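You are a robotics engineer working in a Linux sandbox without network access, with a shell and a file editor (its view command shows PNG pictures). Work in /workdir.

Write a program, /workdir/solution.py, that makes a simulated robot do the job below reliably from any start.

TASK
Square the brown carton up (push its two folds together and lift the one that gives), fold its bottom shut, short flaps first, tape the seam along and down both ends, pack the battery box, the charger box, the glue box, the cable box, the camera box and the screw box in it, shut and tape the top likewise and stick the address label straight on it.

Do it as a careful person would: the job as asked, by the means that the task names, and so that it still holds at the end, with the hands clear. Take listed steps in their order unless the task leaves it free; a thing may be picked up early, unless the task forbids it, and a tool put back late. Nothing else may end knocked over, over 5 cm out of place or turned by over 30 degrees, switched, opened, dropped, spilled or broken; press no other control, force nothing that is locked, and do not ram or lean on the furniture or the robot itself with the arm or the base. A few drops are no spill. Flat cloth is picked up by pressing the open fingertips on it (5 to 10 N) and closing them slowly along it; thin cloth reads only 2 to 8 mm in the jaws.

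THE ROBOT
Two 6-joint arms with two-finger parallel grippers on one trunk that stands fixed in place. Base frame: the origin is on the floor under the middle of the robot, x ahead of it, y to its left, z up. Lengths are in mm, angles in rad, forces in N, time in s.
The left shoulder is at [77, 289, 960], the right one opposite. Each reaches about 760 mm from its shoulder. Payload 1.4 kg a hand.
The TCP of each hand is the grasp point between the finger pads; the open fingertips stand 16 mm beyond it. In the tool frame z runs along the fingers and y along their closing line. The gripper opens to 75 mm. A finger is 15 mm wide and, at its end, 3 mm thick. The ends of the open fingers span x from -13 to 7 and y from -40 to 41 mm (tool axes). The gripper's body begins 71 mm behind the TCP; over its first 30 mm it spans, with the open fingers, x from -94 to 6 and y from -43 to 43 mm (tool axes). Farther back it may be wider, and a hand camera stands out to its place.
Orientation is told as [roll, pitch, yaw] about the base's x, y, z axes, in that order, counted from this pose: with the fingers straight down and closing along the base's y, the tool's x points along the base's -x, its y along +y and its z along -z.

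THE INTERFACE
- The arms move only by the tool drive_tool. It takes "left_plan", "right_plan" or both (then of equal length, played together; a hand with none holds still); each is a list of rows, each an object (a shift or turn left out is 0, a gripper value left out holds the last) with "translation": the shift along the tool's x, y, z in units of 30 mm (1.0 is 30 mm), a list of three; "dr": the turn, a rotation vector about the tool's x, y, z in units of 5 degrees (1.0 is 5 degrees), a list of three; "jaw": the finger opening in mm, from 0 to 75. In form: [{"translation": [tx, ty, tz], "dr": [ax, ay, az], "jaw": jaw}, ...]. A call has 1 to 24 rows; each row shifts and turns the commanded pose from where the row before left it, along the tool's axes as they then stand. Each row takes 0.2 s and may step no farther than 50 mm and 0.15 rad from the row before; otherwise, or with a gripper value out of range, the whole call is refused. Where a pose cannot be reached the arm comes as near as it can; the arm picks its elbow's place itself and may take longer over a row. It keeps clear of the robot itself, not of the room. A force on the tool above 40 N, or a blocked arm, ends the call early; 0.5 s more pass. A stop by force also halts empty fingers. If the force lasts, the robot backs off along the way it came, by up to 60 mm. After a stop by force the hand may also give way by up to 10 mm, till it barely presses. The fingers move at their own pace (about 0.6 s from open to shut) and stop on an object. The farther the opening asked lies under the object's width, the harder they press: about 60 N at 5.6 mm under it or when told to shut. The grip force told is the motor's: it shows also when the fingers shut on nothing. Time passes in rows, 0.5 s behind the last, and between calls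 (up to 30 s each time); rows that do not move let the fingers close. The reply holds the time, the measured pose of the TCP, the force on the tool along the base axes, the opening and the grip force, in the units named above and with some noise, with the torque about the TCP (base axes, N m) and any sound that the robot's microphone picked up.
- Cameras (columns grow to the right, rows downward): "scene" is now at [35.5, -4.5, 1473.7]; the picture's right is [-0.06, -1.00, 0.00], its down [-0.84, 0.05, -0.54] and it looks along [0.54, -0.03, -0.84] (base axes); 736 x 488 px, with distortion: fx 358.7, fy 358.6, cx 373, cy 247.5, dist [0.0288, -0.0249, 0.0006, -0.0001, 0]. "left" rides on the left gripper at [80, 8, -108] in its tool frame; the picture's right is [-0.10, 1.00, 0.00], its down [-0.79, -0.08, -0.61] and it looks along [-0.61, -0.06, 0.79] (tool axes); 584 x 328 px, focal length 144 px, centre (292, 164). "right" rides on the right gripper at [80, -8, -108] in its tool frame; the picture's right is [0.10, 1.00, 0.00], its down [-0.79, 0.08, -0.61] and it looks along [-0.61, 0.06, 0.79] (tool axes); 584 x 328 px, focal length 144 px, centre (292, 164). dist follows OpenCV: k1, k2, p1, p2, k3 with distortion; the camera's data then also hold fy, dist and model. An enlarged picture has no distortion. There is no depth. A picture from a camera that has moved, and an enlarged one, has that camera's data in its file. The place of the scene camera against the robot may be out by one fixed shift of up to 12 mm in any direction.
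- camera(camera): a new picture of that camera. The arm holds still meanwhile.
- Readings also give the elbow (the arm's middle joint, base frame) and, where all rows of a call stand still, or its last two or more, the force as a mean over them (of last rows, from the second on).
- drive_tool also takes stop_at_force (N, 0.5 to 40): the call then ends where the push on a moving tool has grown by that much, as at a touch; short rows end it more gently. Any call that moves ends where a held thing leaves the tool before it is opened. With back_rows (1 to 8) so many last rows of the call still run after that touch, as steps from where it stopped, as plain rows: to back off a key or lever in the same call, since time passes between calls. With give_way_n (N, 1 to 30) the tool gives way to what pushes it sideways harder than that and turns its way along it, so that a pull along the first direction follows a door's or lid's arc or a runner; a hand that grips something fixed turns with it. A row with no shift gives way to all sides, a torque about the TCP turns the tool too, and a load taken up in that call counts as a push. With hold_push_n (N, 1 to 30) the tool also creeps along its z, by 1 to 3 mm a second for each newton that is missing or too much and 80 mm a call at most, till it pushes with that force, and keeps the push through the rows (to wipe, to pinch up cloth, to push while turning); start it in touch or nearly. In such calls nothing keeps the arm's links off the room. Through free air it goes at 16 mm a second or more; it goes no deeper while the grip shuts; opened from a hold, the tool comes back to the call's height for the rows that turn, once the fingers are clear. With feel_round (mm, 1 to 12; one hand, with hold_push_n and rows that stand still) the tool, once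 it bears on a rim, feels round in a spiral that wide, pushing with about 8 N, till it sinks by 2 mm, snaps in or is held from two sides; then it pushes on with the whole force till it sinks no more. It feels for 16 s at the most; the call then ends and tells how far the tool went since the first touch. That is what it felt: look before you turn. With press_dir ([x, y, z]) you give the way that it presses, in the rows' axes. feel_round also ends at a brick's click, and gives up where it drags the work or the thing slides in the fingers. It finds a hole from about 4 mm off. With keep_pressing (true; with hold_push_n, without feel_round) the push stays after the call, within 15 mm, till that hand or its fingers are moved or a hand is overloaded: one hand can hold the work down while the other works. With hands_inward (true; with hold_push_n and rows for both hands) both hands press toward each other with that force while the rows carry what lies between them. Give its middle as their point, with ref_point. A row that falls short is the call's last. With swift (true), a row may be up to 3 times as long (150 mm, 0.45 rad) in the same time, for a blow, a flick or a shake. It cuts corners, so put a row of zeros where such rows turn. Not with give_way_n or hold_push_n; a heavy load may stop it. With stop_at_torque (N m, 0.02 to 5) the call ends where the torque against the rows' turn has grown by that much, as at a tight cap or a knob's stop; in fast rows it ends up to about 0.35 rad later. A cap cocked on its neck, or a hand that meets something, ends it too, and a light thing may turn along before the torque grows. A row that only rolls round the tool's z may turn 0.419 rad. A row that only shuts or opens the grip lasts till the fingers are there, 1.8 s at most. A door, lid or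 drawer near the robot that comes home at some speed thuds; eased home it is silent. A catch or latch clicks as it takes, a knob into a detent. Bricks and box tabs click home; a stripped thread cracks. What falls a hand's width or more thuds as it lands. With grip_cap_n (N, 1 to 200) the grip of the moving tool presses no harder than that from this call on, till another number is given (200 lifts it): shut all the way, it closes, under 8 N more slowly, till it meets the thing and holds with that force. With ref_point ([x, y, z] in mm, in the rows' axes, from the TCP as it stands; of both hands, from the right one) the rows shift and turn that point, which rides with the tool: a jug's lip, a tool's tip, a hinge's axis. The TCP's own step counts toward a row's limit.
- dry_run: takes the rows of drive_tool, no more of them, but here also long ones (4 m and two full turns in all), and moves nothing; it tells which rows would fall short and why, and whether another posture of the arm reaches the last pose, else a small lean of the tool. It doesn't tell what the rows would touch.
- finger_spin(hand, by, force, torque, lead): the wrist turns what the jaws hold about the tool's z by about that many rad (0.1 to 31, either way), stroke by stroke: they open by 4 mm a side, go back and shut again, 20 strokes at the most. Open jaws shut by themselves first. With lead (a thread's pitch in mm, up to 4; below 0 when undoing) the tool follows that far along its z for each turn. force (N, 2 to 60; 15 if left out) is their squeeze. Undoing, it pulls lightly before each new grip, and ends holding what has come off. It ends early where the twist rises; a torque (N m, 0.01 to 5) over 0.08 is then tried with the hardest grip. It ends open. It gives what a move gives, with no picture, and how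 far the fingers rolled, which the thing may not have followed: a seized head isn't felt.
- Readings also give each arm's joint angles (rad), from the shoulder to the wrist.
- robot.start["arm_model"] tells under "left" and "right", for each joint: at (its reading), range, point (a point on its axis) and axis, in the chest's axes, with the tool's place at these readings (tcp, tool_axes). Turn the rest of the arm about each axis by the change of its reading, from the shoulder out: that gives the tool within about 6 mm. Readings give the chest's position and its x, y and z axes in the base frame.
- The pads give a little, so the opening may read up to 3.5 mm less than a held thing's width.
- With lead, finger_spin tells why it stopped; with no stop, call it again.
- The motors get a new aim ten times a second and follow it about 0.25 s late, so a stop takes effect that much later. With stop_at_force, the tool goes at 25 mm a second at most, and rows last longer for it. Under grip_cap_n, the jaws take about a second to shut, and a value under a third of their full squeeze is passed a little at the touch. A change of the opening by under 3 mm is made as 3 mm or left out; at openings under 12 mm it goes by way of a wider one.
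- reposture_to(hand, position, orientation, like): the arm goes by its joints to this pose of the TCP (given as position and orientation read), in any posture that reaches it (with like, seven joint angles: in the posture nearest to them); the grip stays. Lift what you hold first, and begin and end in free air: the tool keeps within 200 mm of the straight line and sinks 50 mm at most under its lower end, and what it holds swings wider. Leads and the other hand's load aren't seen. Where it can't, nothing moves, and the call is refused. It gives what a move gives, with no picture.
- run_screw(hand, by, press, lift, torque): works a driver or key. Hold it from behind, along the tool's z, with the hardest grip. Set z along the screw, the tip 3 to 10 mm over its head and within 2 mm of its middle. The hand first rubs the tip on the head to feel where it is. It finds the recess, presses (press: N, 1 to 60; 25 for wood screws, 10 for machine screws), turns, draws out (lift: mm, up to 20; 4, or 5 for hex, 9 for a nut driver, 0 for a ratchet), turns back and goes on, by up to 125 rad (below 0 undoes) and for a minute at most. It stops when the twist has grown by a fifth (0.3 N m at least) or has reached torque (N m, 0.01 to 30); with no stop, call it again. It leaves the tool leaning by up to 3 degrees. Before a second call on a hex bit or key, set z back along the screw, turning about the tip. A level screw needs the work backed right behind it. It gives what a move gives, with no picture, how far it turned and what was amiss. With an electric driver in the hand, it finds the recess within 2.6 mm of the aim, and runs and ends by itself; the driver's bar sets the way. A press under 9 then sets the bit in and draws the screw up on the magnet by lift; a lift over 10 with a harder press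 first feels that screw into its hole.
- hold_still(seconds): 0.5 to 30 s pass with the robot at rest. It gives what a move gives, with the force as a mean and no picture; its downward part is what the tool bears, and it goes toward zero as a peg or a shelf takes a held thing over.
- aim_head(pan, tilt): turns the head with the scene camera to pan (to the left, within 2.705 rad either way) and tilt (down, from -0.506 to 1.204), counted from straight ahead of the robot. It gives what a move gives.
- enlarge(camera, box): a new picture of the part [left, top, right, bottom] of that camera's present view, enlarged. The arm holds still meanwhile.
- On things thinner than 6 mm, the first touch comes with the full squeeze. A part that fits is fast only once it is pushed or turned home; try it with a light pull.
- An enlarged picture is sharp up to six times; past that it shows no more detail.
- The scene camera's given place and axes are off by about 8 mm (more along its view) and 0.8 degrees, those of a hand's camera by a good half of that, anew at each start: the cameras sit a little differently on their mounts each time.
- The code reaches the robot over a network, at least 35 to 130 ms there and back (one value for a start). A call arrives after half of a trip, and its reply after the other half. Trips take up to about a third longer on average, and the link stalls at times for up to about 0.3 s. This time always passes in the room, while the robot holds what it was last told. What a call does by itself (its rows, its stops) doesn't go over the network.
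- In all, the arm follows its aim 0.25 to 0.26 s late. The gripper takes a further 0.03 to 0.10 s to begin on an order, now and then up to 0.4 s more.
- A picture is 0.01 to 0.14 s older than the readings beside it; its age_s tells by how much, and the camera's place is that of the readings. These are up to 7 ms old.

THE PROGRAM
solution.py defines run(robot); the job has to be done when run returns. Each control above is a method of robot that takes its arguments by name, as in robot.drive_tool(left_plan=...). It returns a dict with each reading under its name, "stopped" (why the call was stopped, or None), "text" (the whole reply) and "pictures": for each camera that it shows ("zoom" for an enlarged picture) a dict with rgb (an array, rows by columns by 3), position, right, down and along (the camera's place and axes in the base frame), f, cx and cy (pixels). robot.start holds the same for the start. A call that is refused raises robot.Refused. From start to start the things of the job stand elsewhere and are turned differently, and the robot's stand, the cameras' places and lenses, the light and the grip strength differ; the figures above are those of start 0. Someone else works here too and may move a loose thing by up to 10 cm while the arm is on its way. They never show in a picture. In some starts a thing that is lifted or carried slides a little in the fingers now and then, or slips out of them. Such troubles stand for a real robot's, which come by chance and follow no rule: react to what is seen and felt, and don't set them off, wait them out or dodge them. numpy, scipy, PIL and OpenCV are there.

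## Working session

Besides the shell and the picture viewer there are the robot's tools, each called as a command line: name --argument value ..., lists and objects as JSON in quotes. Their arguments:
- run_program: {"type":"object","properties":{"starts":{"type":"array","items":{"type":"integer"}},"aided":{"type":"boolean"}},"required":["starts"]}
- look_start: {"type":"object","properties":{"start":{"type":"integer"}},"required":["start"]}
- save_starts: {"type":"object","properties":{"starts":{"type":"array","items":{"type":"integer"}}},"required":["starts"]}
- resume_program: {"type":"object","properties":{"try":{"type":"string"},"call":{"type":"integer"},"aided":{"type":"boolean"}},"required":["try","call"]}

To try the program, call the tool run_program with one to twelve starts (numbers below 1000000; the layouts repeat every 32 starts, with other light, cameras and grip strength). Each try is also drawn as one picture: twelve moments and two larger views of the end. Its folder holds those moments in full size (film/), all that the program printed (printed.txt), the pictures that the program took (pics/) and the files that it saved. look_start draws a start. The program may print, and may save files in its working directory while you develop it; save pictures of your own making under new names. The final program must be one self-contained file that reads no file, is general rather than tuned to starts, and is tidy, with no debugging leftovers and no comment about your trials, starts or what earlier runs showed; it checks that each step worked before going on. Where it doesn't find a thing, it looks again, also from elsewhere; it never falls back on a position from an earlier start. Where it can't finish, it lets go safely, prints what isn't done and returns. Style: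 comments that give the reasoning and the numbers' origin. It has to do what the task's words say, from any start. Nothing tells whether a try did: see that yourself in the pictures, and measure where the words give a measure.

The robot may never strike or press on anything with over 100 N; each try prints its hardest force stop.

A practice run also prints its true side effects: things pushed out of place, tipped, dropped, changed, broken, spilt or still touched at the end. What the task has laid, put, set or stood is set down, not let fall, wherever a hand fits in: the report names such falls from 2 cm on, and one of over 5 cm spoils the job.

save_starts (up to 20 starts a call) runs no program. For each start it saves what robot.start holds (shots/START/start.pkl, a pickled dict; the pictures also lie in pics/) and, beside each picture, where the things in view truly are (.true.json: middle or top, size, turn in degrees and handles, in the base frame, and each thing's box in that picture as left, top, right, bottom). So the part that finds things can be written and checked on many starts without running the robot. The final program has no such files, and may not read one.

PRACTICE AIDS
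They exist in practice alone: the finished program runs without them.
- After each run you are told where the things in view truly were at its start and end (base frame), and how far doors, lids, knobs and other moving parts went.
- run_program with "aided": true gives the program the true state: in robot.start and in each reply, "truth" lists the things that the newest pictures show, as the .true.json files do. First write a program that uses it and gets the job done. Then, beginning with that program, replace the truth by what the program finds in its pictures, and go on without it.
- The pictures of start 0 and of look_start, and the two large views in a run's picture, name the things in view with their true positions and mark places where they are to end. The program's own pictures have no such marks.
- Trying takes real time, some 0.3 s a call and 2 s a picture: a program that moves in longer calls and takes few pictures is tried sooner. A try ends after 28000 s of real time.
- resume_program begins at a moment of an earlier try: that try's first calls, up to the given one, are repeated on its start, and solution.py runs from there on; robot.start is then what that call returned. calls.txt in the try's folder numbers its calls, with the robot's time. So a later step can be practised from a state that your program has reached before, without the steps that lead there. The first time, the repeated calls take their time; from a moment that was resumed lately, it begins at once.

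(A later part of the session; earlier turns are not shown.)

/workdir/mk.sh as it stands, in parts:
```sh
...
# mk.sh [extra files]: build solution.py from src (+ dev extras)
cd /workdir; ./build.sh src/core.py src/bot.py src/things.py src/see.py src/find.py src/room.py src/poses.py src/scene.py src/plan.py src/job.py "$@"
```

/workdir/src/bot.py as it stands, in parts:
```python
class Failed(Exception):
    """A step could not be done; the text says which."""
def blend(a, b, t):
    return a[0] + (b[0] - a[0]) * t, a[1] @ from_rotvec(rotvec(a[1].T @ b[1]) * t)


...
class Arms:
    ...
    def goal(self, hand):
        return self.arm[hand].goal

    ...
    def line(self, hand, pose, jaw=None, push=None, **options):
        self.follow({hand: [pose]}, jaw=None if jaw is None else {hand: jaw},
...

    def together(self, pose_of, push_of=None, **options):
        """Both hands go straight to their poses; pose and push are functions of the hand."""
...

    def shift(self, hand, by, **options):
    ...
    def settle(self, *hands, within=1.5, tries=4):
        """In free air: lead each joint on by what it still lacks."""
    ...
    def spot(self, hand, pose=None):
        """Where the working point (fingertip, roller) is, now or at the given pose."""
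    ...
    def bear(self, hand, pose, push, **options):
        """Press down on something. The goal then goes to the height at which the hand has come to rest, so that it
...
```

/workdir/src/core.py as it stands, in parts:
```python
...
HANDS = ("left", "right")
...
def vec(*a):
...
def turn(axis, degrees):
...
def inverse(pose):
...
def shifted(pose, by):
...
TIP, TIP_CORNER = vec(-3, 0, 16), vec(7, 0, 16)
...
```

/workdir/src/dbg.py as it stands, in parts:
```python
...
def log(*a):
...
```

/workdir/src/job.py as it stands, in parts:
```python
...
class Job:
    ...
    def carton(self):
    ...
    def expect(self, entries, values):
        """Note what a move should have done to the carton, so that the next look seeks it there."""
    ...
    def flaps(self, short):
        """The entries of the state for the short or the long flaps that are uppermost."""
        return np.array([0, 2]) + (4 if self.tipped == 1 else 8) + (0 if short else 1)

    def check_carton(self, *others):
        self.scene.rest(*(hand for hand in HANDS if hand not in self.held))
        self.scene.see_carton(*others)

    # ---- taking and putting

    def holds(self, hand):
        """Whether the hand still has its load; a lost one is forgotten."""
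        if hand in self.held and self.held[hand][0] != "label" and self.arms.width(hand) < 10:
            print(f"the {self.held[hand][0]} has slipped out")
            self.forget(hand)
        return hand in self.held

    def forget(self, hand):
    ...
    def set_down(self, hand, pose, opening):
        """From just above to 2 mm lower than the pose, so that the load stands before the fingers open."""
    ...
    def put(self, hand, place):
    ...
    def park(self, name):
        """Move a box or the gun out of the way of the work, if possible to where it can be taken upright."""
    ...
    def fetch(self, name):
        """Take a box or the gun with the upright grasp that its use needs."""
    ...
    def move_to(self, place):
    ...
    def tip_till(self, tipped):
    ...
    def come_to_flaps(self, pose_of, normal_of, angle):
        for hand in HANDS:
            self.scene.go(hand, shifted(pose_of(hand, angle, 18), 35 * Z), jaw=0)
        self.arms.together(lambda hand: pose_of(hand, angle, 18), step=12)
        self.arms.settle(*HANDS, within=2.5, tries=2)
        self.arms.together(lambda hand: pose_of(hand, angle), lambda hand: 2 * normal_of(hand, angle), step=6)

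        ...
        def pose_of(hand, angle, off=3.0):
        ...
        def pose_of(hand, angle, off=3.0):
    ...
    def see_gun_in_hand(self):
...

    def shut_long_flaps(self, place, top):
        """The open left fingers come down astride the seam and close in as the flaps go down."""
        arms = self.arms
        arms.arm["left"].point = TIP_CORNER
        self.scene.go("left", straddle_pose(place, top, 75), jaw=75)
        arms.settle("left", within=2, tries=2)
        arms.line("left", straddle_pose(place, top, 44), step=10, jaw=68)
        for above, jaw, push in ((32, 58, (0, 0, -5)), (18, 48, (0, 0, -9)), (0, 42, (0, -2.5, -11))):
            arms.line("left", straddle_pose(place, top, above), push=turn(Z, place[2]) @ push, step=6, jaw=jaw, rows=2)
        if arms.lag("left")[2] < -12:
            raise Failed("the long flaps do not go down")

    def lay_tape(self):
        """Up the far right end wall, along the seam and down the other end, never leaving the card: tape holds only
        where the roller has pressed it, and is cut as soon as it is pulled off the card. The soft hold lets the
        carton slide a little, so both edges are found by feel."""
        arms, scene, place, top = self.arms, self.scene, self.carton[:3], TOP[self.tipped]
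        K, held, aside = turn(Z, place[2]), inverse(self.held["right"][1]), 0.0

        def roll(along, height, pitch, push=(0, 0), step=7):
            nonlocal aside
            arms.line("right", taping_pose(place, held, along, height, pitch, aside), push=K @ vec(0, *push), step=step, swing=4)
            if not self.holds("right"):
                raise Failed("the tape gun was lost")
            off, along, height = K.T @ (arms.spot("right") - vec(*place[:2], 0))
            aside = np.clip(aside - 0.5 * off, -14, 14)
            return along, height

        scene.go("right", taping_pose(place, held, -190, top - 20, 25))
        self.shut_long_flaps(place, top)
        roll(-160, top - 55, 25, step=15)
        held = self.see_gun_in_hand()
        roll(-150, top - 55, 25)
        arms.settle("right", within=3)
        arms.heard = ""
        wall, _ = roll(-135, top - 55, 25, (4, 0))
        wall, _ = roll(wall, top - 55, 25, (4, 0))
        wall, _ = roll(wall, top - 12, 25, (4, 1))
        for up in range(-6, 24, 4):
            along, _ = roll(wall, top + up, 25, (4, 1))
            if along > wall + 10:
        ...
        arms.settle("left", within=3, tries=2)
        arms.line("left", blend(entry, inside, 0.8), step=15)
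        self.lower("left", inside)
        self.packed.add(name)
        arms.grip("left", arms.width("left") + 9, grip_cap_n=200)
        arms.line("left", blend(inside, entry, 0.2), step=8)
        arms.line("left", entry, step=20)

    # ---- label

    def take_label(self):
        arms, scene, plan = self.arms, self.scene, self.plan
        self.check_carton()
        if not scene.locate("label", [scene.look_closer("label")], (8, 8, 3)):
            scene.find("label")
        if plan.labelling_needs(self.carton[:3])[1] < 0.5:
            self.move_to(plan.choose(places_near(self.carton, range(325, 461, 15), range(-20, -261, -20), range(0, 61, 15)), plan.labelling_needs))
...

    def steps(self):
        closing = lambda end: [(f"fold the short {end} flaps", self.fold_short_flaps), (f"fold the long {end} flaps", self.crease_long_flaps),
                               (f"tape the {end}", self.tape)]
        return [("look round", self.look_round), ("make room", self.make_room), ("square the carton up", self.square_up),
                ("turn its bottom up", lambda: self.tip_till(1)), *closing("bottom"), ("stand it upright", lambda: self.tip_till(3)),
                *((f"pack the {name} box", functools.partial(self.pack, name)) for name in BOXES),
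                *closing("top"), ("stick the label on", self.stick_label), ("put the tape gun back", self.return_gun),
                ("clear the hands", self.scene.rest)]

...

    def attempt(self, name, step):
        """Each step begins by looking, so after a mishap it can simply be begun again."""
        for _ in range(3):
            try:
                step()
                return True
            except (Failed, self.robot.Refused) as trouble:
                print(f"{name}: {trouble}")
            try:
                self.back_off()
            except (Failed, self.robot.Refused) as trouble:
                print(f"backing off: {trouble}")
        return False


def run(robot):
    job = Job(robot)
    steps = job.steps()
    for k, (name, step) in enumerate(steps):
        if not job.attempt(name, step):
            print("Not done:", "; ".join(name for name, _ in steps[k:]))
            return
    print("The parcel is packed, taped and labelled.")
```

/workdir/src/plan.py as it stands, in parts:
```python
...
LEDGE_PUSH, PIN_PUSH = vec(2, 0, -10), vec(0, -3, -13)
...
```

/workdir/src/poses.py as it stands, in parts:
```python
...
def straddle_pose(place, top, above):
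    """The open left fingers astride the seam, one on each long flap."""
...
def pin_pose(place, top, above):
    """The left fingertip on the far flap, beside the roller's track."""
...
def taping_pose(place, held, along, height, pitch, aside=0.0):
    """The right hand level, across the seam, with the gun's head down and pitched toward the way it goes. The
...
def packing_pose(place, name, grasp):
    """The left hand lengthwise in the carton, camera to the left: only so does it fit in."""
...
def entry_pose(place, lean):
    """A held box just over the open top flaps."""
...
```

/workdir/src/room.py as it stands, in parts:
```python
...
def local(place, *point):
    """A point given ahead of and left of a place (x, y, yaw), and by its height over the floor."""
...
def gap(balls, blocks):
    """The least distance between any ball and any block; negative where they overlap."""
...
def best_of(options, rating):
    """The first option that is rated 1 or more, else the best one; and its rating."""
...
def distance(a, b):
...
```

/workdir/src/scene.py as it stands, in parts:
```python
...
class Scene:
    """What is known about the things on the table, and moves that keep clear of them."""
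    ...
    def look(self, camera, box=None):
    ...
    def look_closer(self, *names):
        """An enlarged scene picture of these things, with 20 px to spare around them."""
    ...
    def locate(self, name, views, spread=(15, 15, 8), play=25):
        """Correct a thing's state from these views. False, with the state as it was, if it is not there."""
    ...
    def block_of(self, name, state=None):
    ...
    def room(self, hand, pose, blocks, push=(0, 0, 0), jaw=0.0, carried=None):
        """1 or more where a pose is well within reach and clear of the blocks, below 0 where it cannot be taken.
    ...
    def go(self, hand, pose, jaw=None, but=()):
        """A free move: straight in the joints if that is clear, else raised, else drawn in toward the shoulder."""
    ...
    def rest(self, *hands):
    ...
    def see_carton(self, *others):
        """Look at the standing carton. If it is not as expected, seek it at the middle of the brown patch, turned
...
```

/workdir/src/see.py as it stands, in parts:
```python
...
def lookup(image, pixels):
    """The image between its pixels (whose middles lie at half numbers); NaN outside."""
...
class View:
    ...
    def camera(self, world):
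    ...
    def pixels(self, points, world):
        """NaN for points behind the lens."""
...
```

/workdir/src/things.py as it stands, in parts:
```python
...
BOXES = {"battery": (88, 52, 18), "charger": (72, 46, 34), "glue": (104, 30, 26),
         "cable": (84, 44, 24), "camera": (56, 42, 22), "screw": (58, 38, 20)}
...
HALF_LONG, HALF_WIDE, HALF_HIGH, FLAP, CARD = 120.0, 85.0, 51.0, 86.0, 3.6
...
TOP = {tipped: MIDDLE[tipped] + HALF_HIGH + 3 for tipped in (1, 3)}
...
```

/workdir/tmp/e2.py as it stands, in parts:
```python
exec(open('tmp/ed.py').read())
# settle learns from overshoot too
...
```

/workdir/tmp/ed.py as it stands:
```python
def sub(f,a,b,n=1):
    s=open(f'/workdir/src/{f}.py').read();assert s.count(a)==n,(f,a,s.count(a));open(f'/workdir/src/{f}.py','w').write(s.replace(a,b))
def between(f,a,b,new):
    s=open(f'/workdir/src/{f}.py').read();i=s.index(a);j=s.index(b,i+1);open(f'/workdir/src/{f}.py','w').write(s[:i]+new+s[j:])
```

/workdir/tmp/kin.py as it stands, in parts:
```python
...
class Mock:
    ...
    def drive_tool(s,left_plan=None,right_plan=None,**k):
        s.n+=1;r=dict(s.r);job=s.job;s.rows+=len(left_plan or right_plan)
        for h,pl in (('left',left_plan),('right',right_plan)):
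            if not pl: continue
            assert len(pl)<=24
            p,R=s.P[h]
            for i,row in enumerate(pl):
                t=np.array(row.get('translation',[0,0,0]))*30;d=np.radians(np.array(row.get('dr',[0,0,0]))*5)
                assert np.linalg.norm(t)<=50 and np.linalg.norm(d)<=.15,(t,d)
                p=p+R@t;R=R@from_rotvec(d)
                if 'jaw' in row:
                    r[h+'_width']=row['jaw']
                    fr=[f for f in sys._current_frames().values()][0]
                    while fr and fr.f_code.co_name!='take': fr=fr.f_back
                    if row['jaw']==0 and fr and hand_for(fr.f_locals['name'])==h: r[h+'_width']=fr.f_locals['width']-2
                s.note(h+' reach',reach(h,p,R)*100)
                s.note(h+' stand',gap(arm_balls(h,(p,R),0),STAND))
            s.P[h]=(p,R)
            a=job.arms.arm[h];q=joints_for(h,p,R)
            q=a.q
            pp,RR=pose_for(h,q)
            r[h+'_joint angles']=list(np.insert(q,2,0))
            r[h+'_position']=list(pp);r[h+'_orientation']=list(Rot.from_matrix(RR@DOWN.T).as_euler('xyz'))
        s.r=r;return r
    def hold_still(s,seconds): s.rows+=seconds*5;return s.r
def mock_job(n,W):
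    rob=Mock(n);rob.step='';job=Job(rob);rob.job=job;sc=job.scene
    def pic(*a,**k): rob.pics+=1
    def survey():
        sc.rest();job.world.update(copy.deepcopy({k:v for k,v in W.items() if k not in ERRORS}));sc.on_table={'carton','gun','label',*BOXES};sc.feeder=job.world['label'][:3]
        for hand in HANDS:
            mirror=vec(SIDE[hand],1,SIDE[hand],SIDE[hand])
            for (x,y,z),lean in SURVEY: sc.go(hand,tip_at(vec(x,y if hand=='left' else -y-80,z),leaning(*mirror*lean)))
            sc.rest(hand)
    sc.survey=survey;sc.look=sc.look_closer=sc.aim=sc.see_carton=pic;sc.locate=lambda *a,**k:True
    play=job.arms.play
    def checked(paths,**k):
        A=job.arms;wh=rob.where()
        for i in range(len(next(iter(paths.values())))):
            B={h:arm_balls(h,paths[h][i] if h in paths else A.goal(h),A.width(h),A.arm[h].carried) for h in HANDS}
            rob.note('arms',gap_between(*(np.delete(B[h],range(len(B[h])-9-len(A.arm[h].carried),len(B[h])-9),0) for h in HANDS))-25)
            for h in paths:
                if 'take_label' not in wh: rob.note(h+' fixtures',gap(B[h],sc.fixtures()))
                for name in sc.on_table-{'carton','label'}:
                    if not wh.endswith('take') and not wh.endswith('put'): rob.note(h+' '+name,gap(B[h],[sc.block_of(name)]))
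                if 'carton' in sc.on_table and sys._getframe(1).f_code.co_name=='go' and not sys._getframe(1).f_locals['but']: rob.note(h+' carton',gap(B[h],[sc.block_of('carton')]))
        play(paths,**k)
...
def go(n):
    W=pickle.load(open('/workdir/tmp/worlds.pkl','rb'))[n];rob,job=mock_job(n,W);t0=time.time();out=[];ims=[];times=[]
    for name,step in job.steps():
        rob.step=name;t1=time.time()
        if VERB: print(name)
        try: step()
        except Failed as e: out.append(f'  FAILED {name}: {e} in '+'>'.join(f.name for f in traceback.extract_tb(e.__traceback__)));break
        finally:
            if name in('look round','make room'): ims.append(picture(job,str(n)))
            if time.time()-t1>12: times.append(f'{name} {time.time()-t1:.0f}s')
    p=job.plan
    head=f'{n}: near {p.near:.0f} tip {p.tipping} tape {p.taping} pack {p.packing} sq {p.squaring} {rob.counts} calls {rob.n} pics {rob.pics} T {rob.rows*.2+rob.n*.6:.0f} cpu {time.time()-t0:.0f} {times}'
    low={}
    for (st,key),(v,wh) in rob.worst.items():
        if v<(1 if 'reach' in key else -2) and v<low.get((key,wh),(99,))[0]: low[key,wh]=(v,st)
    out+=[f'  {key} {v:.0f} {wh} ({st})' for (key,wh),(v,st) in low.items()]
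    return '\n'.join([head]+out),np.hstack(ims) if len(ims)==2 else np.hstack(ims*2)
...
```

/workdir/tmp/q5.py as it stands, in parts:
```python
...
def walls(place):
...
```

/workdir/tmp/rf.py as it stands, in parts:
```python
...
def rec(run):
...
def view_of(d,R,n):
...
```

```bash
cd /workdir && sed -n '/> lay_tape/,$p' runs/065*/log.txt | cut -c1-230 | head -70; ls runs/065*/ runs/065*/pics | head -60
```

```text
[ 58  501]  > lay_tape
[ 59  507]   m24 r:[ 608 -517  943] lag[  3 224 136] P[0 0 0] w22 
[ 60  512]   m21 r:[ 613 -293 1079] lag[-2  0  0] P[0 0 0] w22 
[ 60  512]   > shut_long_flaps [396.7 -77.9  41.8]
[ 61  518]    m24 l:[ 337  -19 1042] lag[ 30 -26 -36] P[0 0 0] w75 
[ 62  519]    m2 l:[361 -46 998] lag[6 2 8] P[0 0 0] w75 
[ 63  519]    m1 l:[ 366  -46 1002] lag[0 2 4] P[0 0 0] w75 
[ 64  520]    m1 l:[ 366  -46 1006] lag[1 1 0] P[0 0 0] w75 
[ 65  522]    m4 l:[366 -46 975] lag[0 2 0] P[0 0 0] w68 
[ 66  522]    m2 l:[362 -42 952] lag[ 5 -3 11] P[ 0  0 -5] w58 
[ 67  524]    m3 l:[360 -34 930] lag[  6 -10  19] P[ 0  0 -9] w48 
[ 68  525]    m3 l:[370 -45 924] lag[-3  1  7] P[  2  -2 -11] w42 
[ 69  526]   m4 r:[ 592 -272 1044] lag[-1  1 -1] P[0 0 0] w22 
[ 69  526]   > see_gun_in_hand
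[ 71  526]    FIT slip 0.74 [70, 71] [-3.7  0.4  2.5  0.9 -1.6  0.2] | true [577.0, -276.0, 991.0] 129.0 tilt 91 @71
[ 73  528]   m3 r:[ 493 -196  876] lag[-3  1 -1] P[0 0 0] w22  | roller [  -4 -145  -40] g25 skew0 in [397.0, -84.0, 921.0] -48.0
[ 74  529]   m3 r:[ 473 -175  876] lag[10 -7 -1] P[-3  3  0] w22  rip | roller [ -10 -121  -39] g27 skew-2 in [397.0, -84.0, 921.0] -48.0
[ 75  530]   m2 r:[ 474 -167  875] lag[ 5 -4  0] P[-3  3  0] w22  | roller [  -3 -115  -41] g26 skew-1 in [397.0, -84.0, 921.0] -48.0
[ 76  532]   m7 r:[ 473 -162  921] lag[ 2 -3 -3] P[-3  3  1] w22  rip | roller [   0 -110    5] g26 skew0 in [397.0, -84.0, 921.0] -48.0
[ 77  533]   m2 r:[ 448 -141  939] lag[ 24 -22 -15] P[-3  3  1] w22  | roller [ -7 -76  24] g30 skew-2 in [397.0, -84.0, 921.0] -48.0
[ 78  535]   m8 r:[ 434 -128  935] lag[13 -3  7] P[-1  1 -4] w22  rip | roller [ -7 -56  21] g24 skew-2 in [397.0, -84.0, 921.0] -48.0
[ 79  537]   m6 r:[ 421 -104  935] lag[ 8 -4  0] P[-1  1 -6] w22  rip | roller [  0 -31  19] g21 skew-1 in [397.0, -84.0, 921.0] -48.0
[ 80  538]   m6 r:[398 -79 936] lag[ 7 -2 -1] P[-1  1 -6] w22  rip | roller [ 0  3 19] g21 skew-1 in [397.0, -84.0, 921.0] -48.0
[ 81  540]   m4 l:[366 -44 973] lag[ 1 -1 -2] P[0 0 0] w42  | roller [-2  4 20] g22 skew-1 in [397.0, -84.0, 921.0] -48.0
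[ 82  543]   m14 l:[423 -12 966] lag[3 1 4] P[0 0 0] w0  | roller [-1  5 20] g22 skew-1 in [397.0, -84.0, 921.0] -48.0
[ 83  545]   m7 l:[422  -8 924] lag[ 4 -4  6] P[  0   0 -11] w0  | roller [-1  5 20] g22 skew-1 in [397.0, -84.0, 921.0] -48.0
[ 84  548]   m10 r:[377 -53 936] lag[ 5 -3  0] P[-1  1 -6] w22  rip, rip | roller [ 0 39 20] g11 skew-1 in [397.0, -84.0, 921.0] -48.0
[ 85  550]   m10 r:[354 -28 937] lag[ 4 -2  0] P[-1  1 -6] w22  rip, rip | roller [-1 72 20] g1 skew-1 in [397.0, -84.0, 921.0] -48.0
[ 86  554]   m17 r:[335  -3 937] lag[ 2 -5 -1] P[-1  1 -6] w22  rip | roller [  2 100  19] g-25 skew0 in [397.0, -84.0, 921.0] -48.0
[ 87  558]   m17 r:[314  18 938] lag[ 2 -5 -1] P[-1  1 -6] w22  rip, rip | roller [  2 129  18] g-50 skew0 in [397.0, -84.0, 921.0] -48.0
[ 88  560]   m4 r:[306  25 938] lag[ 2 -5  0] P[-1  1 -4] w22  | roller [  0 138  20] g-56 skew0 in [397.0, -84.0, 921.0] -48.0
[ 89  560]   m1 r:[304  27 938] lag[ 2 -4  0] P[-1  1 -4] w22  | roller [ -1 142  19] g-55 skew-0 in [397.0, -84.0, 921.0] -48.0
[ 90  561]   m1 r:[295  35 931] lag[ 7 -9  6] P[-1  1 -4] w22  | roller [  0 156  12] g-54 skew1 in [397.0, -84.0, 921.0] -48.0
[ 91  562]   m1 r:[289  38 916] lag[ 11 -10  21] P[-1  1 -4] w22  | roller [ -2 162  -5] g-52 skew0 in [397.0, -84.0, 921.0] -48.0
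[ 92  564]   m6 r:[291  35 909] lag[0 6 3] P[ 3 -3 -1] w22  | roller [ -2 161 -11] g-60 skew-0 in [397.0, -84.0, 921.0] -48.0
[ 93  565]   m2 r:[294  38 899] lag[1 1 1] P[ 3 -3 -1] w22  | roller [  2 161 -20] g-60 skew-0 in [397.0, -84.0, 921.0] -48.0
[ 94  566]   m4 r:[294  38 874] lag[1 1 1] P[ 3 -3 -1] w22  rip | roller [  3 162 -46] g-59 skew0 in [397.0, -84.0, 921.0] -48.0
[ 95  568]   m5 r:[278  57 872] lag[0 0 3] P[0 0 0] w22  | roller [  0 184 -49] g-46 skew-1 in [397.0, -84.0, 921.0] -48.0
[ 96  570]   m8 r:[265  71 872] lag[ 1 -2  0] P[0 0 0] w22  | roller [  0 202 -49] g-26 skew-1 in [397.0, -84.0, 921.0] -48.0
[ 97  572]   m10 r:[265  71 983] lag[ 1 -2  2] P[0 0 0] w22  snap | roller [ -3 204  61] g-25 skew-1 in [397.0, -84.0, 921.0] -48.0
[ 98  574]   m5 l:[424  16 967] lag[2 3 3] P[0 0 0] w0  | roller [ -2 204  62] g-25 skew-1 in [397.0, -84.0, 921.0] -48.0
[ 99  579]  m20 l:[151 539 983] lag[0 4 1] P[0 0 0] w0  | roller [  0 206  61] g-25 skew-0 in [397.0, -84.0, 921.0] -48.0
[ 99  579]  > put right [ 432.9 -636.5   19.3]
[100  585]   m24 r:[ 289  -92 1001] lag[ 295 -544 -177] P[0 0 0] w22  | roller [-94  68  81] g2 skew-17 in [397.0, -84.0, 921.0] -48.0
[101  591]   m24 r:[ 411 -139 1001] lag[ 172 -497 -177] P[0 0 0] w22  | roller [-27 -54  73] g50 skew16 in [397.0, -84.0, 921.0] -48.0
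[102  596]   m24 r:[ 542 -492 1036] lag[  42 -144 -212] P[0 0 0] w22  | roller [-168 -403  104] g-69 skew56 in [397.0, -84.0, 921.0] -48.0
[103  599]   m13 r:[ 582 -642  828] lag[ 1  6 -4] P[0 0 0] w22  | roller [-236 -544 -104] g-84 skew52 in [397.0, -84.0, 921.0] -48.0
[104  600]   m4 r:[ 582 -641  783] lag[ 2  5 -4] P[0 0 0] w22  | roller [-236 -543 -150] g-82 skew52 in [397.0, -84.0, 921.0] -48.0
[105  601]   m1 r:[ 583 -639  781] lag[ 1  3 -2] P[0 0 0] w22  | roller [-235 -542 -150] g-83 skew52 in [397.0, -84.0, 921.0] -48.0
[106  602]   m1 r:[ 586 -637  781] lag[-2  1 -2] P[0 0 0] w22  | roller [-231 -542 -150] g-85 skew53 in [397.0, -84.0, 921.0] -48.0
[107  603]   m3 r:[ 591 -638  781] lag[ -8   2 -14] P[0 0 0] w22  | roller [-228 -548 -151] g-87 skew53 in [397.0, -84.0, 921.0] -48.0
[108  604]   m1 r:[ 392 -670  751] lag[-4  0  2] P[0 0 0] w38  | roller [-230 -550 -150] g-91 skew52 in [397.0, -84.0, 921.0] -48.0
[109  606]   m4 r:[ 391 -667  808] lag[-4 -3  1] P[0 0 0] w38  | roller [-231 -550 -151] g-90 skew52 in [397.0, -84.0, 921.0] -48.0
[110  606]   FIT gun 0.98 [110] [ 442.2 -637.7   17.4] | true [443.0, -640.0, 769.0] 17.0 tilt 0 @110
[111  609]  m14 r:[ 149 -543  984] lag[3 1 0] P[0 0 0] w0 
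[112  609]  FIT carton 0.91 [112] [376.8 -59.4  43.8  89.3  90.   88.4  90.   90.    0.3  -6.2   2.3   1.6   1. ] | true inside [380.0, -64.0, 921.0] -47.0 
runs/065_start26/:
calls.txt
film
film.png
log.txt
pics
printed.txt
rec.pkl
solution.py

runs/065_start26/pics:
265_zoom.json
265_zoom.png
267_scene.json
267_scene.png
268_zoom.json
268_zoom.png
276_right.json
276_right.png
292_zoom.json
292_zoom.png
293_zoom.json
293_zoom.png
296_left.json
296_left.png
297_right.json
297_right.png
314_zoom.json
314_zoom.png
316_right.json
316_right.png
327_zoom.json
327_zoom.png
340_right.json
340_right.png
341_zoom.json
341_zoom.png
342_scene.json
342_scene.png
382_right.json
382_right.png
384_zoom.json
384_zoom.png
```

```bash
cd /workdir && cat tmp/rf.py; grep -n "FIT carton" runs/064_start26/log.txt | sed -n 8,22p | cut -c1-160; ls runs/064_start26/pics | grep zoom.png | tr '\n' ' '
```

```text
"""rf.py RUN:CALL ... : redo the recorded fits at those calls with the present code, and draw them"""
exec(open('/workdir/tmp/v2.py').read())
import glob
def rec(run):
    d=glob.glob(f'/workdir/runs/{run}*')[0];return d,pickle.load(open(d+'/rec.pkl','rb'))
def view_of(d,R,n):
    v=View.__new__(View);vars(v).update(R['views'][n]);f=sorted((x for x in glob.glob(f'{d}/pics/*.png') if '/000_' not in x),key=lambda x:int(x.split('/')[-1].split('_')[0]))[list(R['views']).index(n)]
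    v.rgb=cv2.imread(f)[:,:,::-1].astype(np.float32);v.balance(R['grey'][v.name]);return v
def drawfit(v,names,w,s=1):
    im=cv2.resize(v.rgb[:,:,::-1].astype(np.uint8),None,fx=s,fy=s,interpolation=cv2.INTER_CUBIC)
    for n in names:
        if n=='fingers' and v.name=='scene': continue
        sh=v.shape(n,w)
        for p in v.outline(sh,w)[1]:
            if np.isfinite(p).all() and abs(p).max()<5000: cv2.circle(im,(int(p[0]*s),int(p[1]*s)),1,(255,0,255),-1)
        for p in v.edges(sh,w,4)[2]: cv2.circle(im,(int(p[0]*s),int(p[1]*s)),1,(0,255,0),-1)
    return im
def tile(ims,cols=2,W=760):
    ims=[cv2.resize(im,(W,int(im.shape[0]*W/im.shape[1])),interpolation=cv2.INTER_AREA) for im in ims];ims+=[ims[0]*0]*(-len(ims)%cols);rows=[]
    for i in range(0,len(ims),cols):
        H=max(im.shape[0] for im in ims[i:i+cols]);rows.append(np.hstack([np.pad(im,((0,H-im.shape[0]),(0,0),(0,0))) for im in ims[i:i+cols]]))
    cv2.imwrite('/workdir/tmp/t.png',np.vstack(rows))
if __name__=='__main__':
    ims=[]
    for a in sys.argv[1:]:
        run,n=a.split(':');d,R=rec(run)
        _,w,vs,names,free,plays,share,after=[f for f in R['fits'] if f[0]==int(n)][0]
        V=[view_of(d,R,k) for k in vs];sh=fit(w,V,names,free,plays);print(a,names,'%.2f was %.2f'%(sh,share),[w[k] for k in free])
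        ims+=[drawfit(v,names,w,2) for v in V]
    tile(ims,2 if len(ims)<5 else 3,760 if len(ims)<5 else 560)
196:[172  303]  FIT carton 0.78 [171, 172] [ 462.3 -155.8   -7.2   94.9   -0.1    0.     1.     2.6    0.2    0.1    0.9    0.     0. ] | true inside [421.0, -1
212:[188  326] FIT carton 0.98 [188] [386.6 -96.6  -0.9  90.9  -0.1   0.    1.1   4.1   0.5  -0.9   0.6   0.    0. ] | true inside [345.0, -100.0, 828.0] -91.0 
216:[192  336]  FIT carton 0.92 [191, 192] [385.9 -95.7  -1.4  90.7  -0.1   0.    1.1   4.1   0.5  -0.9   0.6   0.    0. ] | true inside [345.0, -100.0, 828.0] 
232:[208  362] FIT carton 0.95 [208] [381.3 -96.4  -0.9  90.5  -0.4   1.7   0.2   4.1  -0.3  -2.4   1.2   0.8   1. ] | true inside [383.0, -100.0, 921.0] -91.0 
235:[209  362]  FIT carton 0.96 [209] [381.3 -96.3  -0.8  90.5  -0.3   1.5   0.2   4.1  -0.3  -2.3   1.2   0.8   1. ] | true inside [383.0, -100.0, 921.0] -91.0
252:[227  405]  FIT carton 0.95 [227] [383.  -97.   -1.   90.   88.    1.7  86.8  -0.5  -0.4  -2.3   1.1   0.    1. ] | true inside [384.0, -100.0, 921.0] -91.0
255:[228  405]  FIT carton 0.95 [228] [383.  -97.   -0.9  90.   87.8   1.7  85.7  -0.5  -0.4  -2.3   1.1   0.    1. ] | true inside [384.0, -100.0, 921.0] -91.0
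276:[250  455]  FIT carton 0.60 [250] [359.1 -87.6 -11.8  92.   87.8  43.5  85.3  53.2   0.3  -2.3   0.5   0.6   1. ] | true inside [360.0, -92.0, 921.0] -103.0
279:[251  455]  FIT carton 0.76 [251] [357.6 -87.9 -13.1  91.5  87.8  37.8  85.3  53.9   0.8  -2.3   2.7   2.4   1. ] | true inside [360.0, -92.0, 921.0] -103.0
283:[255  463]   FIT carton 0.81 [254, 255] [357.8 -89.8 -13.2  88.4  87.8  37.8  85.3  53.9   0.8  -2.3   2.7   2.4   1. ] | true inside [360.0, -92.0, 921.0] 
299:[271  488]  FIT carton 0.88 [271] [399.7 -77.6  40.4  91.   87.8  33.7  85.   52.1   0.5  -5.4   1.5   1.7   1. ] | true inside [403.0, -82.0, 921.0] -50.0 
311:[282  500]  FIT carton 0.88 [282] [399.7 -77.5  40.4  91.   87.8  33.5  84.6  52.1   0.5  -5.7   1.1   1.7   1. ] | true inside [403.0, -82.0, 921.0] -50.0 
369:[337  611]  FIT carton 0.92 [337] [377.1 -53.1  41.7  89.4  90.   89.9  90.   90.    0.3  -7.5   1.1   1.8   1. ] | true inside [380.0, -58.0, 921.0] -49.0 
371:[338  611] FIT carton 0.93 [338] [377.  -53.   41.7  89.3  90.   87.2  89.   90.    0.3  -7.3   1.1   1.8   1. ] | true inside [380.0, -58.0, 921.0] -49.0 
375:[342  619]  FIT carton 0.80 [341, 342] [382.3 -55.3  41.7  90.5  90.   87.2  89.   90.    0.3  -7.3   1.1   1.8   1. ] | true inside [380.0, -58.0, 921.0] -
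006_zoom.png 007_zoom.png 137_zoom.png 154_zoom.png 182_zoom.png 197_zoom.png 198_zoom.png 221_zoom.png 243_zoom.png 244_zoom.png 264_zoom.png 265_zoom.png 289_zoom.png 290_zoom.png 311_zoom.png 323_zoom.png 337_zoom.png 382_zoom.png 383_zoom.png 402_zoom.png 425_zoom.png 448_zoom.png 449_zoom.png 470_zoom.png 497_zoom.png 525_zoom.png 528_zoom.png 549_zoom.png 562_zoom.png 
```

View /workdir/runs/065_start26/pics/384_zoom.png

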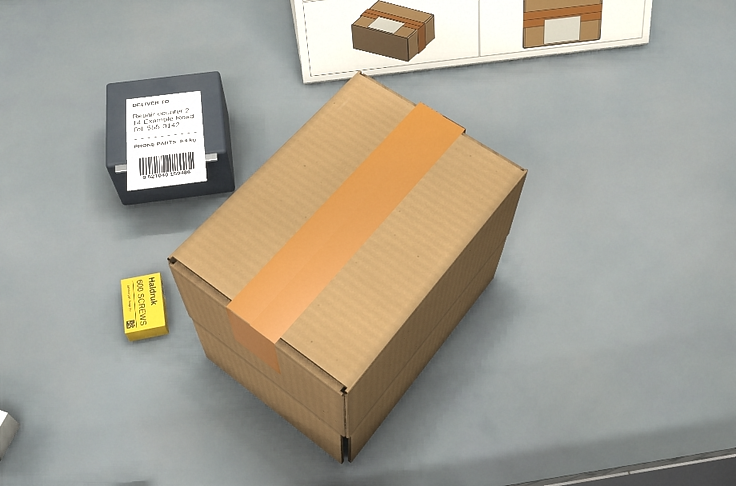

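```bash
cd /workdir && cat > tmp/e3.py <<'E'
exec(open('tmp/ed.py').read())
open('src/scene.py','a').write('''
    def sees_tape(self, top):
        """Whether the card is redder in the middle than beside it, all along the seam and down the end wall that
        faces the camera. The tape's ratio of red to green is 8 to 23 % above the card's."""
        view, place = self.look_closer("carton"), self.world["carton"]
        redness = np.log((view.rgb[..., 0] + 1) / (view.rgb[..., 1] + 1))
        stations = [(along, top) for along in range(-100, 101, 25)] + [(HALF_LONG + CARD, top - down) for down in (15, 30)]

        def at(*asides):
            points = np.array([[local(place, aside, *station) for aside in asides] for station in stations])
            return lookup(redness, view.pixels(points, self.world)).mean(1)

        self.dbg = at(-11, -7, 7, 11) - at(-60, -45, 45, 60)
        return bool(np.all(at(-11, -7, 7, 11) > at(-60, -45, 45, 60) + 0.04))
''')
between('job','''    def check_carton''','''    # ---- taking and putting''','''    def check_carton(self, *others):
        """Look at the carton with the arms out of the way; one that holds the gun is aside already."""
        self.scene.rest(*(hand for hand in HANDS if hand == "left" or hand not in self.held))
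        self.scene.see_carton(*others)

    def confirm_carton(self):
        """Someone may have moved it while the hands were on their way."""
        before = self.carton
        if not self.scene.locate("carton", [self.scene.look_closer("carton")], (8, 8, 3), play=15) or distance(before, self.carton) > 12:
            raise Failed("the carton is not where it was")
        self.world["carton"] = before

''')
sub('job','''            self.scene.go(hand, shifted(pose_of(hand, angle, 18), 35 * Z), jaw=0)
''','''            self.scene.go(hand, shifted(pose_of(hand, angle, 18), 35 * Z), jaw=0)
        self.confirm_carton()
''')
between('job','''    def shut_long_flaps''','''    # ---- label''','''    def shut_long_flaps(self, place, top):
        """The open left fingers come down astride the seam and close in as the flaps go down."""
        arms, K = self.arms, turn(Z, place[2])
        arms.arm["left"].point = TIP_CORNER
        self.scene.go("left", straddle_pose(place, top, 75), jaw=75)
        self.confirm_carton()
        arms.settle("left", within=2, tries=2)
        arms.line("left", straddle_pose(place, top, 44), step=10, jaw=68)
        if self.carton[self.flaps(short=False)].min() < 80:
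            for above, jaw, force in ((32, 58, 5), (18, 48, 9)):
                arms.line("left", straddle_pose(place, top, above), push=-force * Z, step=6, jaw=jaw, rows=2)
        arms.bear("left", straddle_pose(place, top, 0), K @ PIN_PUSH, step=6, jaw=42)
        if arms.spot("left")[2] > top + 13:
            raise Failed("the long flaps do not go down")
        self.expect(self.flaps(short=False), 90)

    def lay_tape(self):
        """Up the far right end wall, along the seam and down the other end, never leaving the card: tape holds only
        where the roller has pressed it, and is cut as soon as it is pulled off the card. The soft hold lets the
        carton slide a little, so both edges are found by feel. True if tape was heard to unroll on both walls."""
        arms, scene, place, top = self.arms, self.scene, self.carton[:3], TOP[self.tipped]
        K, held, aside = turn(Z, place[2]), inverse(self.held["right"][1]), 0.0

        def roll(along, height, pitch, push=(0, 0), step=7):
            nonlocal aside
            arms.line("right", taping_pose(place, held, along, height, pitch, aside), push=K @ vec(0, *push), step=step, swing=4)
            if not self.holds("right"):
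                raise Failed("the tape gun was lost")
            off, along, height = K.T @ (arms.spot("right") - vec(*place[:2], 0))
            aside = np.clip(aside - 0.5 * off, -14, 14)
            return along, height

        scene.go("right", taping_pose(place, held, -190, top - 20, 25))
        self.shut_long_flaps(place, top)
        roll(-160, top - 55, 25, step=15)
        held = self.see_gun_in_hand()
        roll(-150, top - 55, 25)
        arms.settle("right", within=3)
        arms.heard = ""
        wall, _ = roll(-135, top - 55, 25, (4, 0))
        wall, _ = roll(wall, top - 55, 25, (4, 0))
        wall, _ = roll(wall, top - 12, 25, (4, 1))
        for up in range(-6, 24, 4):
            along, _ = roll(wall, top + up, 25, (4, 1))
            if along > wall + 10:
                break
        first_leg = "rip" in arms.heard
        _, height = roll(along + 8, top + 12, 22, (1, -4))
        for along in (70, 105):
            _, height = roll(wall + along, height, 20, (1, -6))
        # The tape now holds the flaps; the left hand makes way and holds the carton by the far flap.
        arms.shift("left", 40 * Z, push=0 * Z, step=10)
        arms.arm["left"].point = TIP
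        scene.go("left", pin_pose(place, top, 40), jaw=0, but=["carton"])
        arms.bear("left", pin_pose(place, top, -4), PIN_PUSH[2] * Z, step=6)
        for along, pitch in ((140, 10), (175, 0), (205, -25), (235, -50)):
            _, height = roll(wall + along, height, pitch, (1, -6))
        for beyond in range(245, 285, 4):
            along, lower = roll(wall + beyond, height, -55, (1, -4))
            if lower < height - 8:
                break
        arms.heard = ""
        along, _ = roll(along, lower - 5, -58, (-4, -1))
        along, _ = roll(along, top - 30, -58, (-4, -1))
        for down in (1, 3, 4):
            along, height = roll(along, top - 55, -58, (-4, -down))
            if height < top - 48:
                break
        last_leg = "rip" in arms.heard
        roll(along + 25, top - 55, -45)
        roll(along + 42, top - 58, -25)
        roll(along + 42, top + 55, -25, step=12)
        arms.shift("left", vec(0, 30, 40), push=0 * Z, step=12)
        self.expect(self.flaps(short=True), 90)
        return first_leg and last_leg

    def tape(self):
        self.check_carton()
        if self.holds("right") and distance(self.carton, self.plan.taping) > 14:
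            self.put("right", self.world["gun"])
        if not self.holds("right"):
            self.move_to(self.plan.taping)
            self.world["slip"] = np.zeros(6)
            self.fetch("gun")
            self.check_carton()
        unrolled = self.lay_tape()
        self.scene.rest("left")
        self.put("right", self.world["gun"])
        self.check_carton()
        if not (self.scene.sees_tape(TOP[self.tipped]) and unrolled):
            raise Failed("the tape does not run along the seam and down both ends")

    # ---- packing

    def over_carton(self):
        """The left hand's pose above the open top."""
        return best_of((entry_pose(self.carton, lean) for lean in (12, 18, 24, 30)), lambda pose: self.scene.room("left", pose, []))[0]

    def pack(self, name):
        arms, scene = self.arms, self.scene
        if name in self.packed:
            return
        self.check_carton()
        if self.holds("left") and distance(self.carton, self.plan.packing) > 14:
            self.park(name)
        self.move_to(self.plan.packing)
        self.fetch(name)
        entry, inside = self.over_carton(), packing_pose(self.carton, name, self.held["left"][1])
        scene.go("left", entry)
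        if not self.holds("left"):
            raise Failed("the load was lost on the way")
        self.confirm_carton()
        arms.settle("left", within=3, tries=2)
        arms.line("left", blend(entry, inside, 0.8), step=15)
        self.packed.add(name)
        arms.line("left", shifted(inside, 10 * Z), step=10)
        self.set_down("left", inside, 13)
        arms.line("left", blend(inside, entry, 0.2), step=8)
        arms.line("left", entry, step=20)
        scene.look("left")

''')
between('job','''    def steps(self)''','''    def attempt''','''    def free_hands(self):
        """Whatever is still held is laid down."""
        if self.holds("left") and self.held["left"][0] in BOXES:
            self.park(self.held["left"][0])
        self.scene.rest()

    def steps(self):
        def closing(end):
            return [(f"fold the short {end} flaps", self.fold_short_flaps), (f"fold the long {end} flaps", self.crease_long_flaps),
                    (f"tape the {end}", self.tape)]

        return [("look round", self.look_round), ("make room", self.make_room), ("square the carton up", self.square_up),
                ("turn its bottom up", lambda: self.tip_till(1)), *closing("bottom"), ("stand it upright", lambda: self.tip_till(3)),
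                *((f"pack the {name} box", functools.partial(self.pack, name)) for name in BOXES),
                *closing("top"), ("stick the label on", self.stick_label)]

    def back_off(self):
        """Stop pushing, then draw the hands back along their fingers and up; out of the carton straight up."""
        arms = self.arms
        arms.together(arms.pose, lambda hand: 0 * Z, rows=3)
        for hand in HANDS:
            if not self.holds(hand):
                self.forget(hand)
            p, R = arms.goal(hand)
            if hand == "left" and self.tipped == 3 and p[2] < TOP[3] + 60 and gap(np.array([(*p, 0)]), [self.scene.block_of("carton")]) < -15 \\
                    and self.carton[self.flaps(short=True)].max() < 45:
                arms.line(hand, self.over_carton(), step=12)
                continue
            options = [(p - back * R[:, 2] + up * Z, R) for back, up in ((35, 35), (0, 45), (40, 0), (0, 0))]
            if self.held.get(hand, "-")[0] == "gun" and abs(R[2, 2]) < 0.5:
                # The roller comes off an end wall first.
                outward = turn(Z, self.carton[2]) @ Y
                outward *= np.sign(outward @ (arms.spot(hand) - local(self.carton, 0, 0, 0)))
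                options = [(p + out * outward + up * Z, R) for out, up in ((25, 70), (0, 70), (0, 0))]
            arms.line(hand, best_of(options, lambda pose: 1 + self.scene.room(hand, pose, []))[0], step=12)

''')
s=open('src/job.py').read();i=s.index('def run(robot)')
open('src/job.py','w').write(s[:i]+'''def run(robot):
    job = Job(robot)
    steps = job.steps()
    while steps and job.attempt(*steps[0]):
        del steps[0]
    tidying = [("put the tape gun back", job.return_gun)] * (job.gun_home is not None) + [("clear the hands", job.free_hands)]
    steps += [step for step in tidying if not job.attempt(*step)]
    print("Not done: " + "; ".join(name for name, _ in steps) if steps else "The parcel is packed, taped and labelled.")
''')
E
python3 tmp/e3.py; cat > tmp/q8.py <<'E'
exec(open('tmp/rf.py').read().split("if __name__")[0])
np.set_printoptions(precision=2,suppress=True,linewidth=200)
for run,n in (('065',112),('064_start26',337),('064_start26',282),('064_start26',227)):
    d,R=rec(run);f=[f for f in R['fits'] if f[0]==n][0];v=view_of(d,R,f[2][0])
    S=Scene.__new__(Scene);S.world=f[7];S.look_closer=lambda *a:v
    print(run,n,S.sees_tape(TOP[1]),S.dbg)
E
python3 tmp/q8.py
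sed -i 's/for name,step in job.steps():/for name,step in job.steps()+[("gun back",job.return_gun),("free",job.free_hands)]:/; s/sc.see_carton=pic;/sc.see_carton=pic;sc.sees_tape=lambda top:True;/; s/        s.r=r;return r/        r["sound"]="rip";s.r=r;return r/; s/range(len(B\[h\])-9-len(A.arm\[h\].carried),len(B\[h\])-9)/range(len(B[h])-12-len(A.arm[h].carried),len(B[h])-12)/' tmp/kin.py
OMP_NUM_THREADS=1 python3 -W ignore tmp/kin.py 0 3 5 10 13 15 18 23 28 30 31 20
```

```text
065 112 False [-0.03 -0.04 -0.05 -0.04 -0.2   0.01  0.03  0.     nan   nan   nan]
064_start26 337 False [0.17 0.16 0.16 0.15 0.15 0.14 0.14 0.13 0.13 0.   0.  ]
064_start26 282 False [ 0.01  0.02  0.01 -0.05  0.    0.01  0.01  0.   -0.02  0.    0.01]
064_start26 227 False [ 0.   -0.   -0.   -0.01  0.01  0.07 -0.01 -0.01 -0.01 -0.02  0.  ]
0: near 294 tip [400. -50.   0.] tape [ 410. -105.   41.] pack [400. -50.   0.] sq [ 470. -140.    0.] {'put': 9, 'slide_flat': 1, 'carry': 7} calls 586 pics 99 T 1245 cpu 27 []
  left cable -3 make_room>park>draw_in (make room)
  arms -15 crease_long_flaps>fold (fold the long bottom flaps)
  right reach 1 tape>move_to>carry (tape the bottom)
  right reach 1 tip_till>move_to>carry (stand it upright)
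3: near 216 tip [400. -50.   0.] tape [ 410. -105.   41.] pack [400. -50.   0.] sq [ 455. -240.   -8.] {'put': 9, 'slide_flat': 1, 'carry': 7} calls 583 pics 98 T 1240 cpu 27 []
  arms -15 crease_long_flaps>fold (fold the long bottom flaps)
  right reach 1 tape>move_to>carry (tape the bottom)
  right reach 1 tip_till>move_to>carry (stand it upright)
5: near 237 tip [385. -50.   0.] tape [ 410. -105.   41.] pack [385. -50.   0.] sq [ 440. -260.   -8.] {'put': 9, 'slide_flat': 1, 'carry': 8} calls 597 pics 101 T 1267 cpu 41 ['stick the label on 15s']
  right reach 0 square_up>square_once (square the carton up)
  arms -12 crease_long_flaps>fold (fold the long bottom flaps)
  right reach 1 tape>move_to>carry (tape the bottom)
  right reach 1 tip_till>move_to>carry (stand it upright)
10: near 249 tip [385. -50.   0.] tape [ 410. -105.   41.] pack [385. -50.   0.] sq [ 440. -260.   -8.] {'put': 8, 'slide_flat': 1, 'carry': 8} calls 586 pics 99 T 1260 cpu 39 ['stick the label on 14s']
  right reach 0 square_up>square_once (square the carton up)
  arms -12 crease_long_flaps>fold (fold the long bottom flaps)
  right reach 1 tape>move_to>carry (tape the bottom)
  right reach 1 tip_till>move_to>carry (stand it upright)
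13: near 240 tip [385. -50.   0.] tape [ 410. -105.   41.] pack [385. -50.   0.] sq [ 440. -260.   -8.] {'put': 8, 'slide_flat': 1, 'carry': 8} calls 585 pics 99 T 1256 cpu 40 ['stick the label on 15s']
  right reach 0 square_up>square_once (square the carton up)
  arms -12 crease_long_flaps>fold (fold the long bottom flaps)
  right reach 1 tape>move_to>carry (tape the bottom)
  right reach 1 tip_till>move_to>carry (stand it upright)
15: near 336 tip [415. -35.   0.] tape [ 410. -105.   41.] pack [415. -35.   0.] sq [ 515. -200.   -8.] {'put': 8, 'slide_flat': 1, 'carry': 7} calls 578 pics 97 T 1243 cpu 25 []
  left cable -3 make_room>park>draw_in (make room)
  arms -16 crease_long_flaps>fold (fold the long bottom flaps)
  right reach 1 tape>move_to>carry (tape the bottom)
  right reach 1 tip_till>move_to>carry (stand it upright)
18: near 204 tip [355. -50.   0.] tape [ 410. -105.   41.] pack [355. -50.   0.] sq [ 455. -240.   -8.] {'put': 10, 'slide_flat': 1, 'carry': 8} calls 610 pics 103 T 1298 cpu 39 ['stick the label on 15s']
  arms -6 crease_long_flaps>fold (fold the long bottom flaps)
  right reach 1 tape>move_to>carry (tape the bottom)
  right reach 1 tip_till>move_to>carry (stand it upright)
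23: near 258 tip [400. -50.   0.] tape [ 410. -105.   41.] pack [400. -50.   0.] sq [ 455. -240.   -8.] {'put': 8, 'slide_flat': 2, 'carry': 7} calls 581 pics 97 T 1247 cpu 25 []
  arms -15 crease_long_flaps>fold (fold the long bottom flaps)
  right reach 1 tape>move_to>carry (tape the bottom)
  right reach 1 tip_till>move_to>carry (stand it upright)
28: near 255 tip [400. -50.   0.] tape [ 410. -105.   41.] pack [400. -50.   0.] sq [ 455. -100.   -8.] {} calls 28 pics 1 T 84 cpu 6 []
  FAILED make room: the charger lies out of reach in go>make_room>park>draw_in
  left charger -3 make_room>park>draw_in (make room)
30: near 207 tip [400. -50.   0.] tape [ 410. -105.   41.] pack [400. -50.   0.] sq [ 455. -120.   -8.] {'put': 6, 'slide_flat': 1, 'carry': 7} calls 553 pics 93 T 1180 cpu 24 []
  left cable -3 make_room>park>draw_in (make room)
  arms -15 crease_long_flaps>fold (fold the long bottom flaps)
  right reach 1 tape>move_to>carry (tape the bottom)
  right reach 1 tip_till>move_to>carry (stand it upright)
31: near 237 tip [385. -50.   0.] tape [ 410. -105.   41.] pack [385. -50.   0.] sq [ 455. -160.   -8.] {'put': 9, 'slide_flat': 1, 'carry': 7} calls 585 pics 99 T 1232 cpu 24 []
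  left charger -3 make_room>park>draw_in (make room)
  arms -12 crease_long_flaps>fold (fold the long bottom flaps)
  right reach 1 tape>move_to>carry (tape the bottom)
  right reach 1 tip_till>move_to>carry (stand it upright)
20: near 246 tip [400. -50.   0.] tape [ 410. -105.   41.] pack [400. -50.   0.] sq [440. -80.   8.] {'put': 10, 'slide_flat': 3, 'carry': 8} calls 629 pics 105 T 1329 cpu 40 ['stick the label on 13s']
  left stand -4 square_up>square_once>hold_ledge (square the carton up)
  arms -15 crease_long_flaps>fold (fold the long bottom flaps)
  right reach 1 tape>move_to>carry (tape the bottom)
  right reach 1 tip_till>move_to>carry (stand it upright)
```

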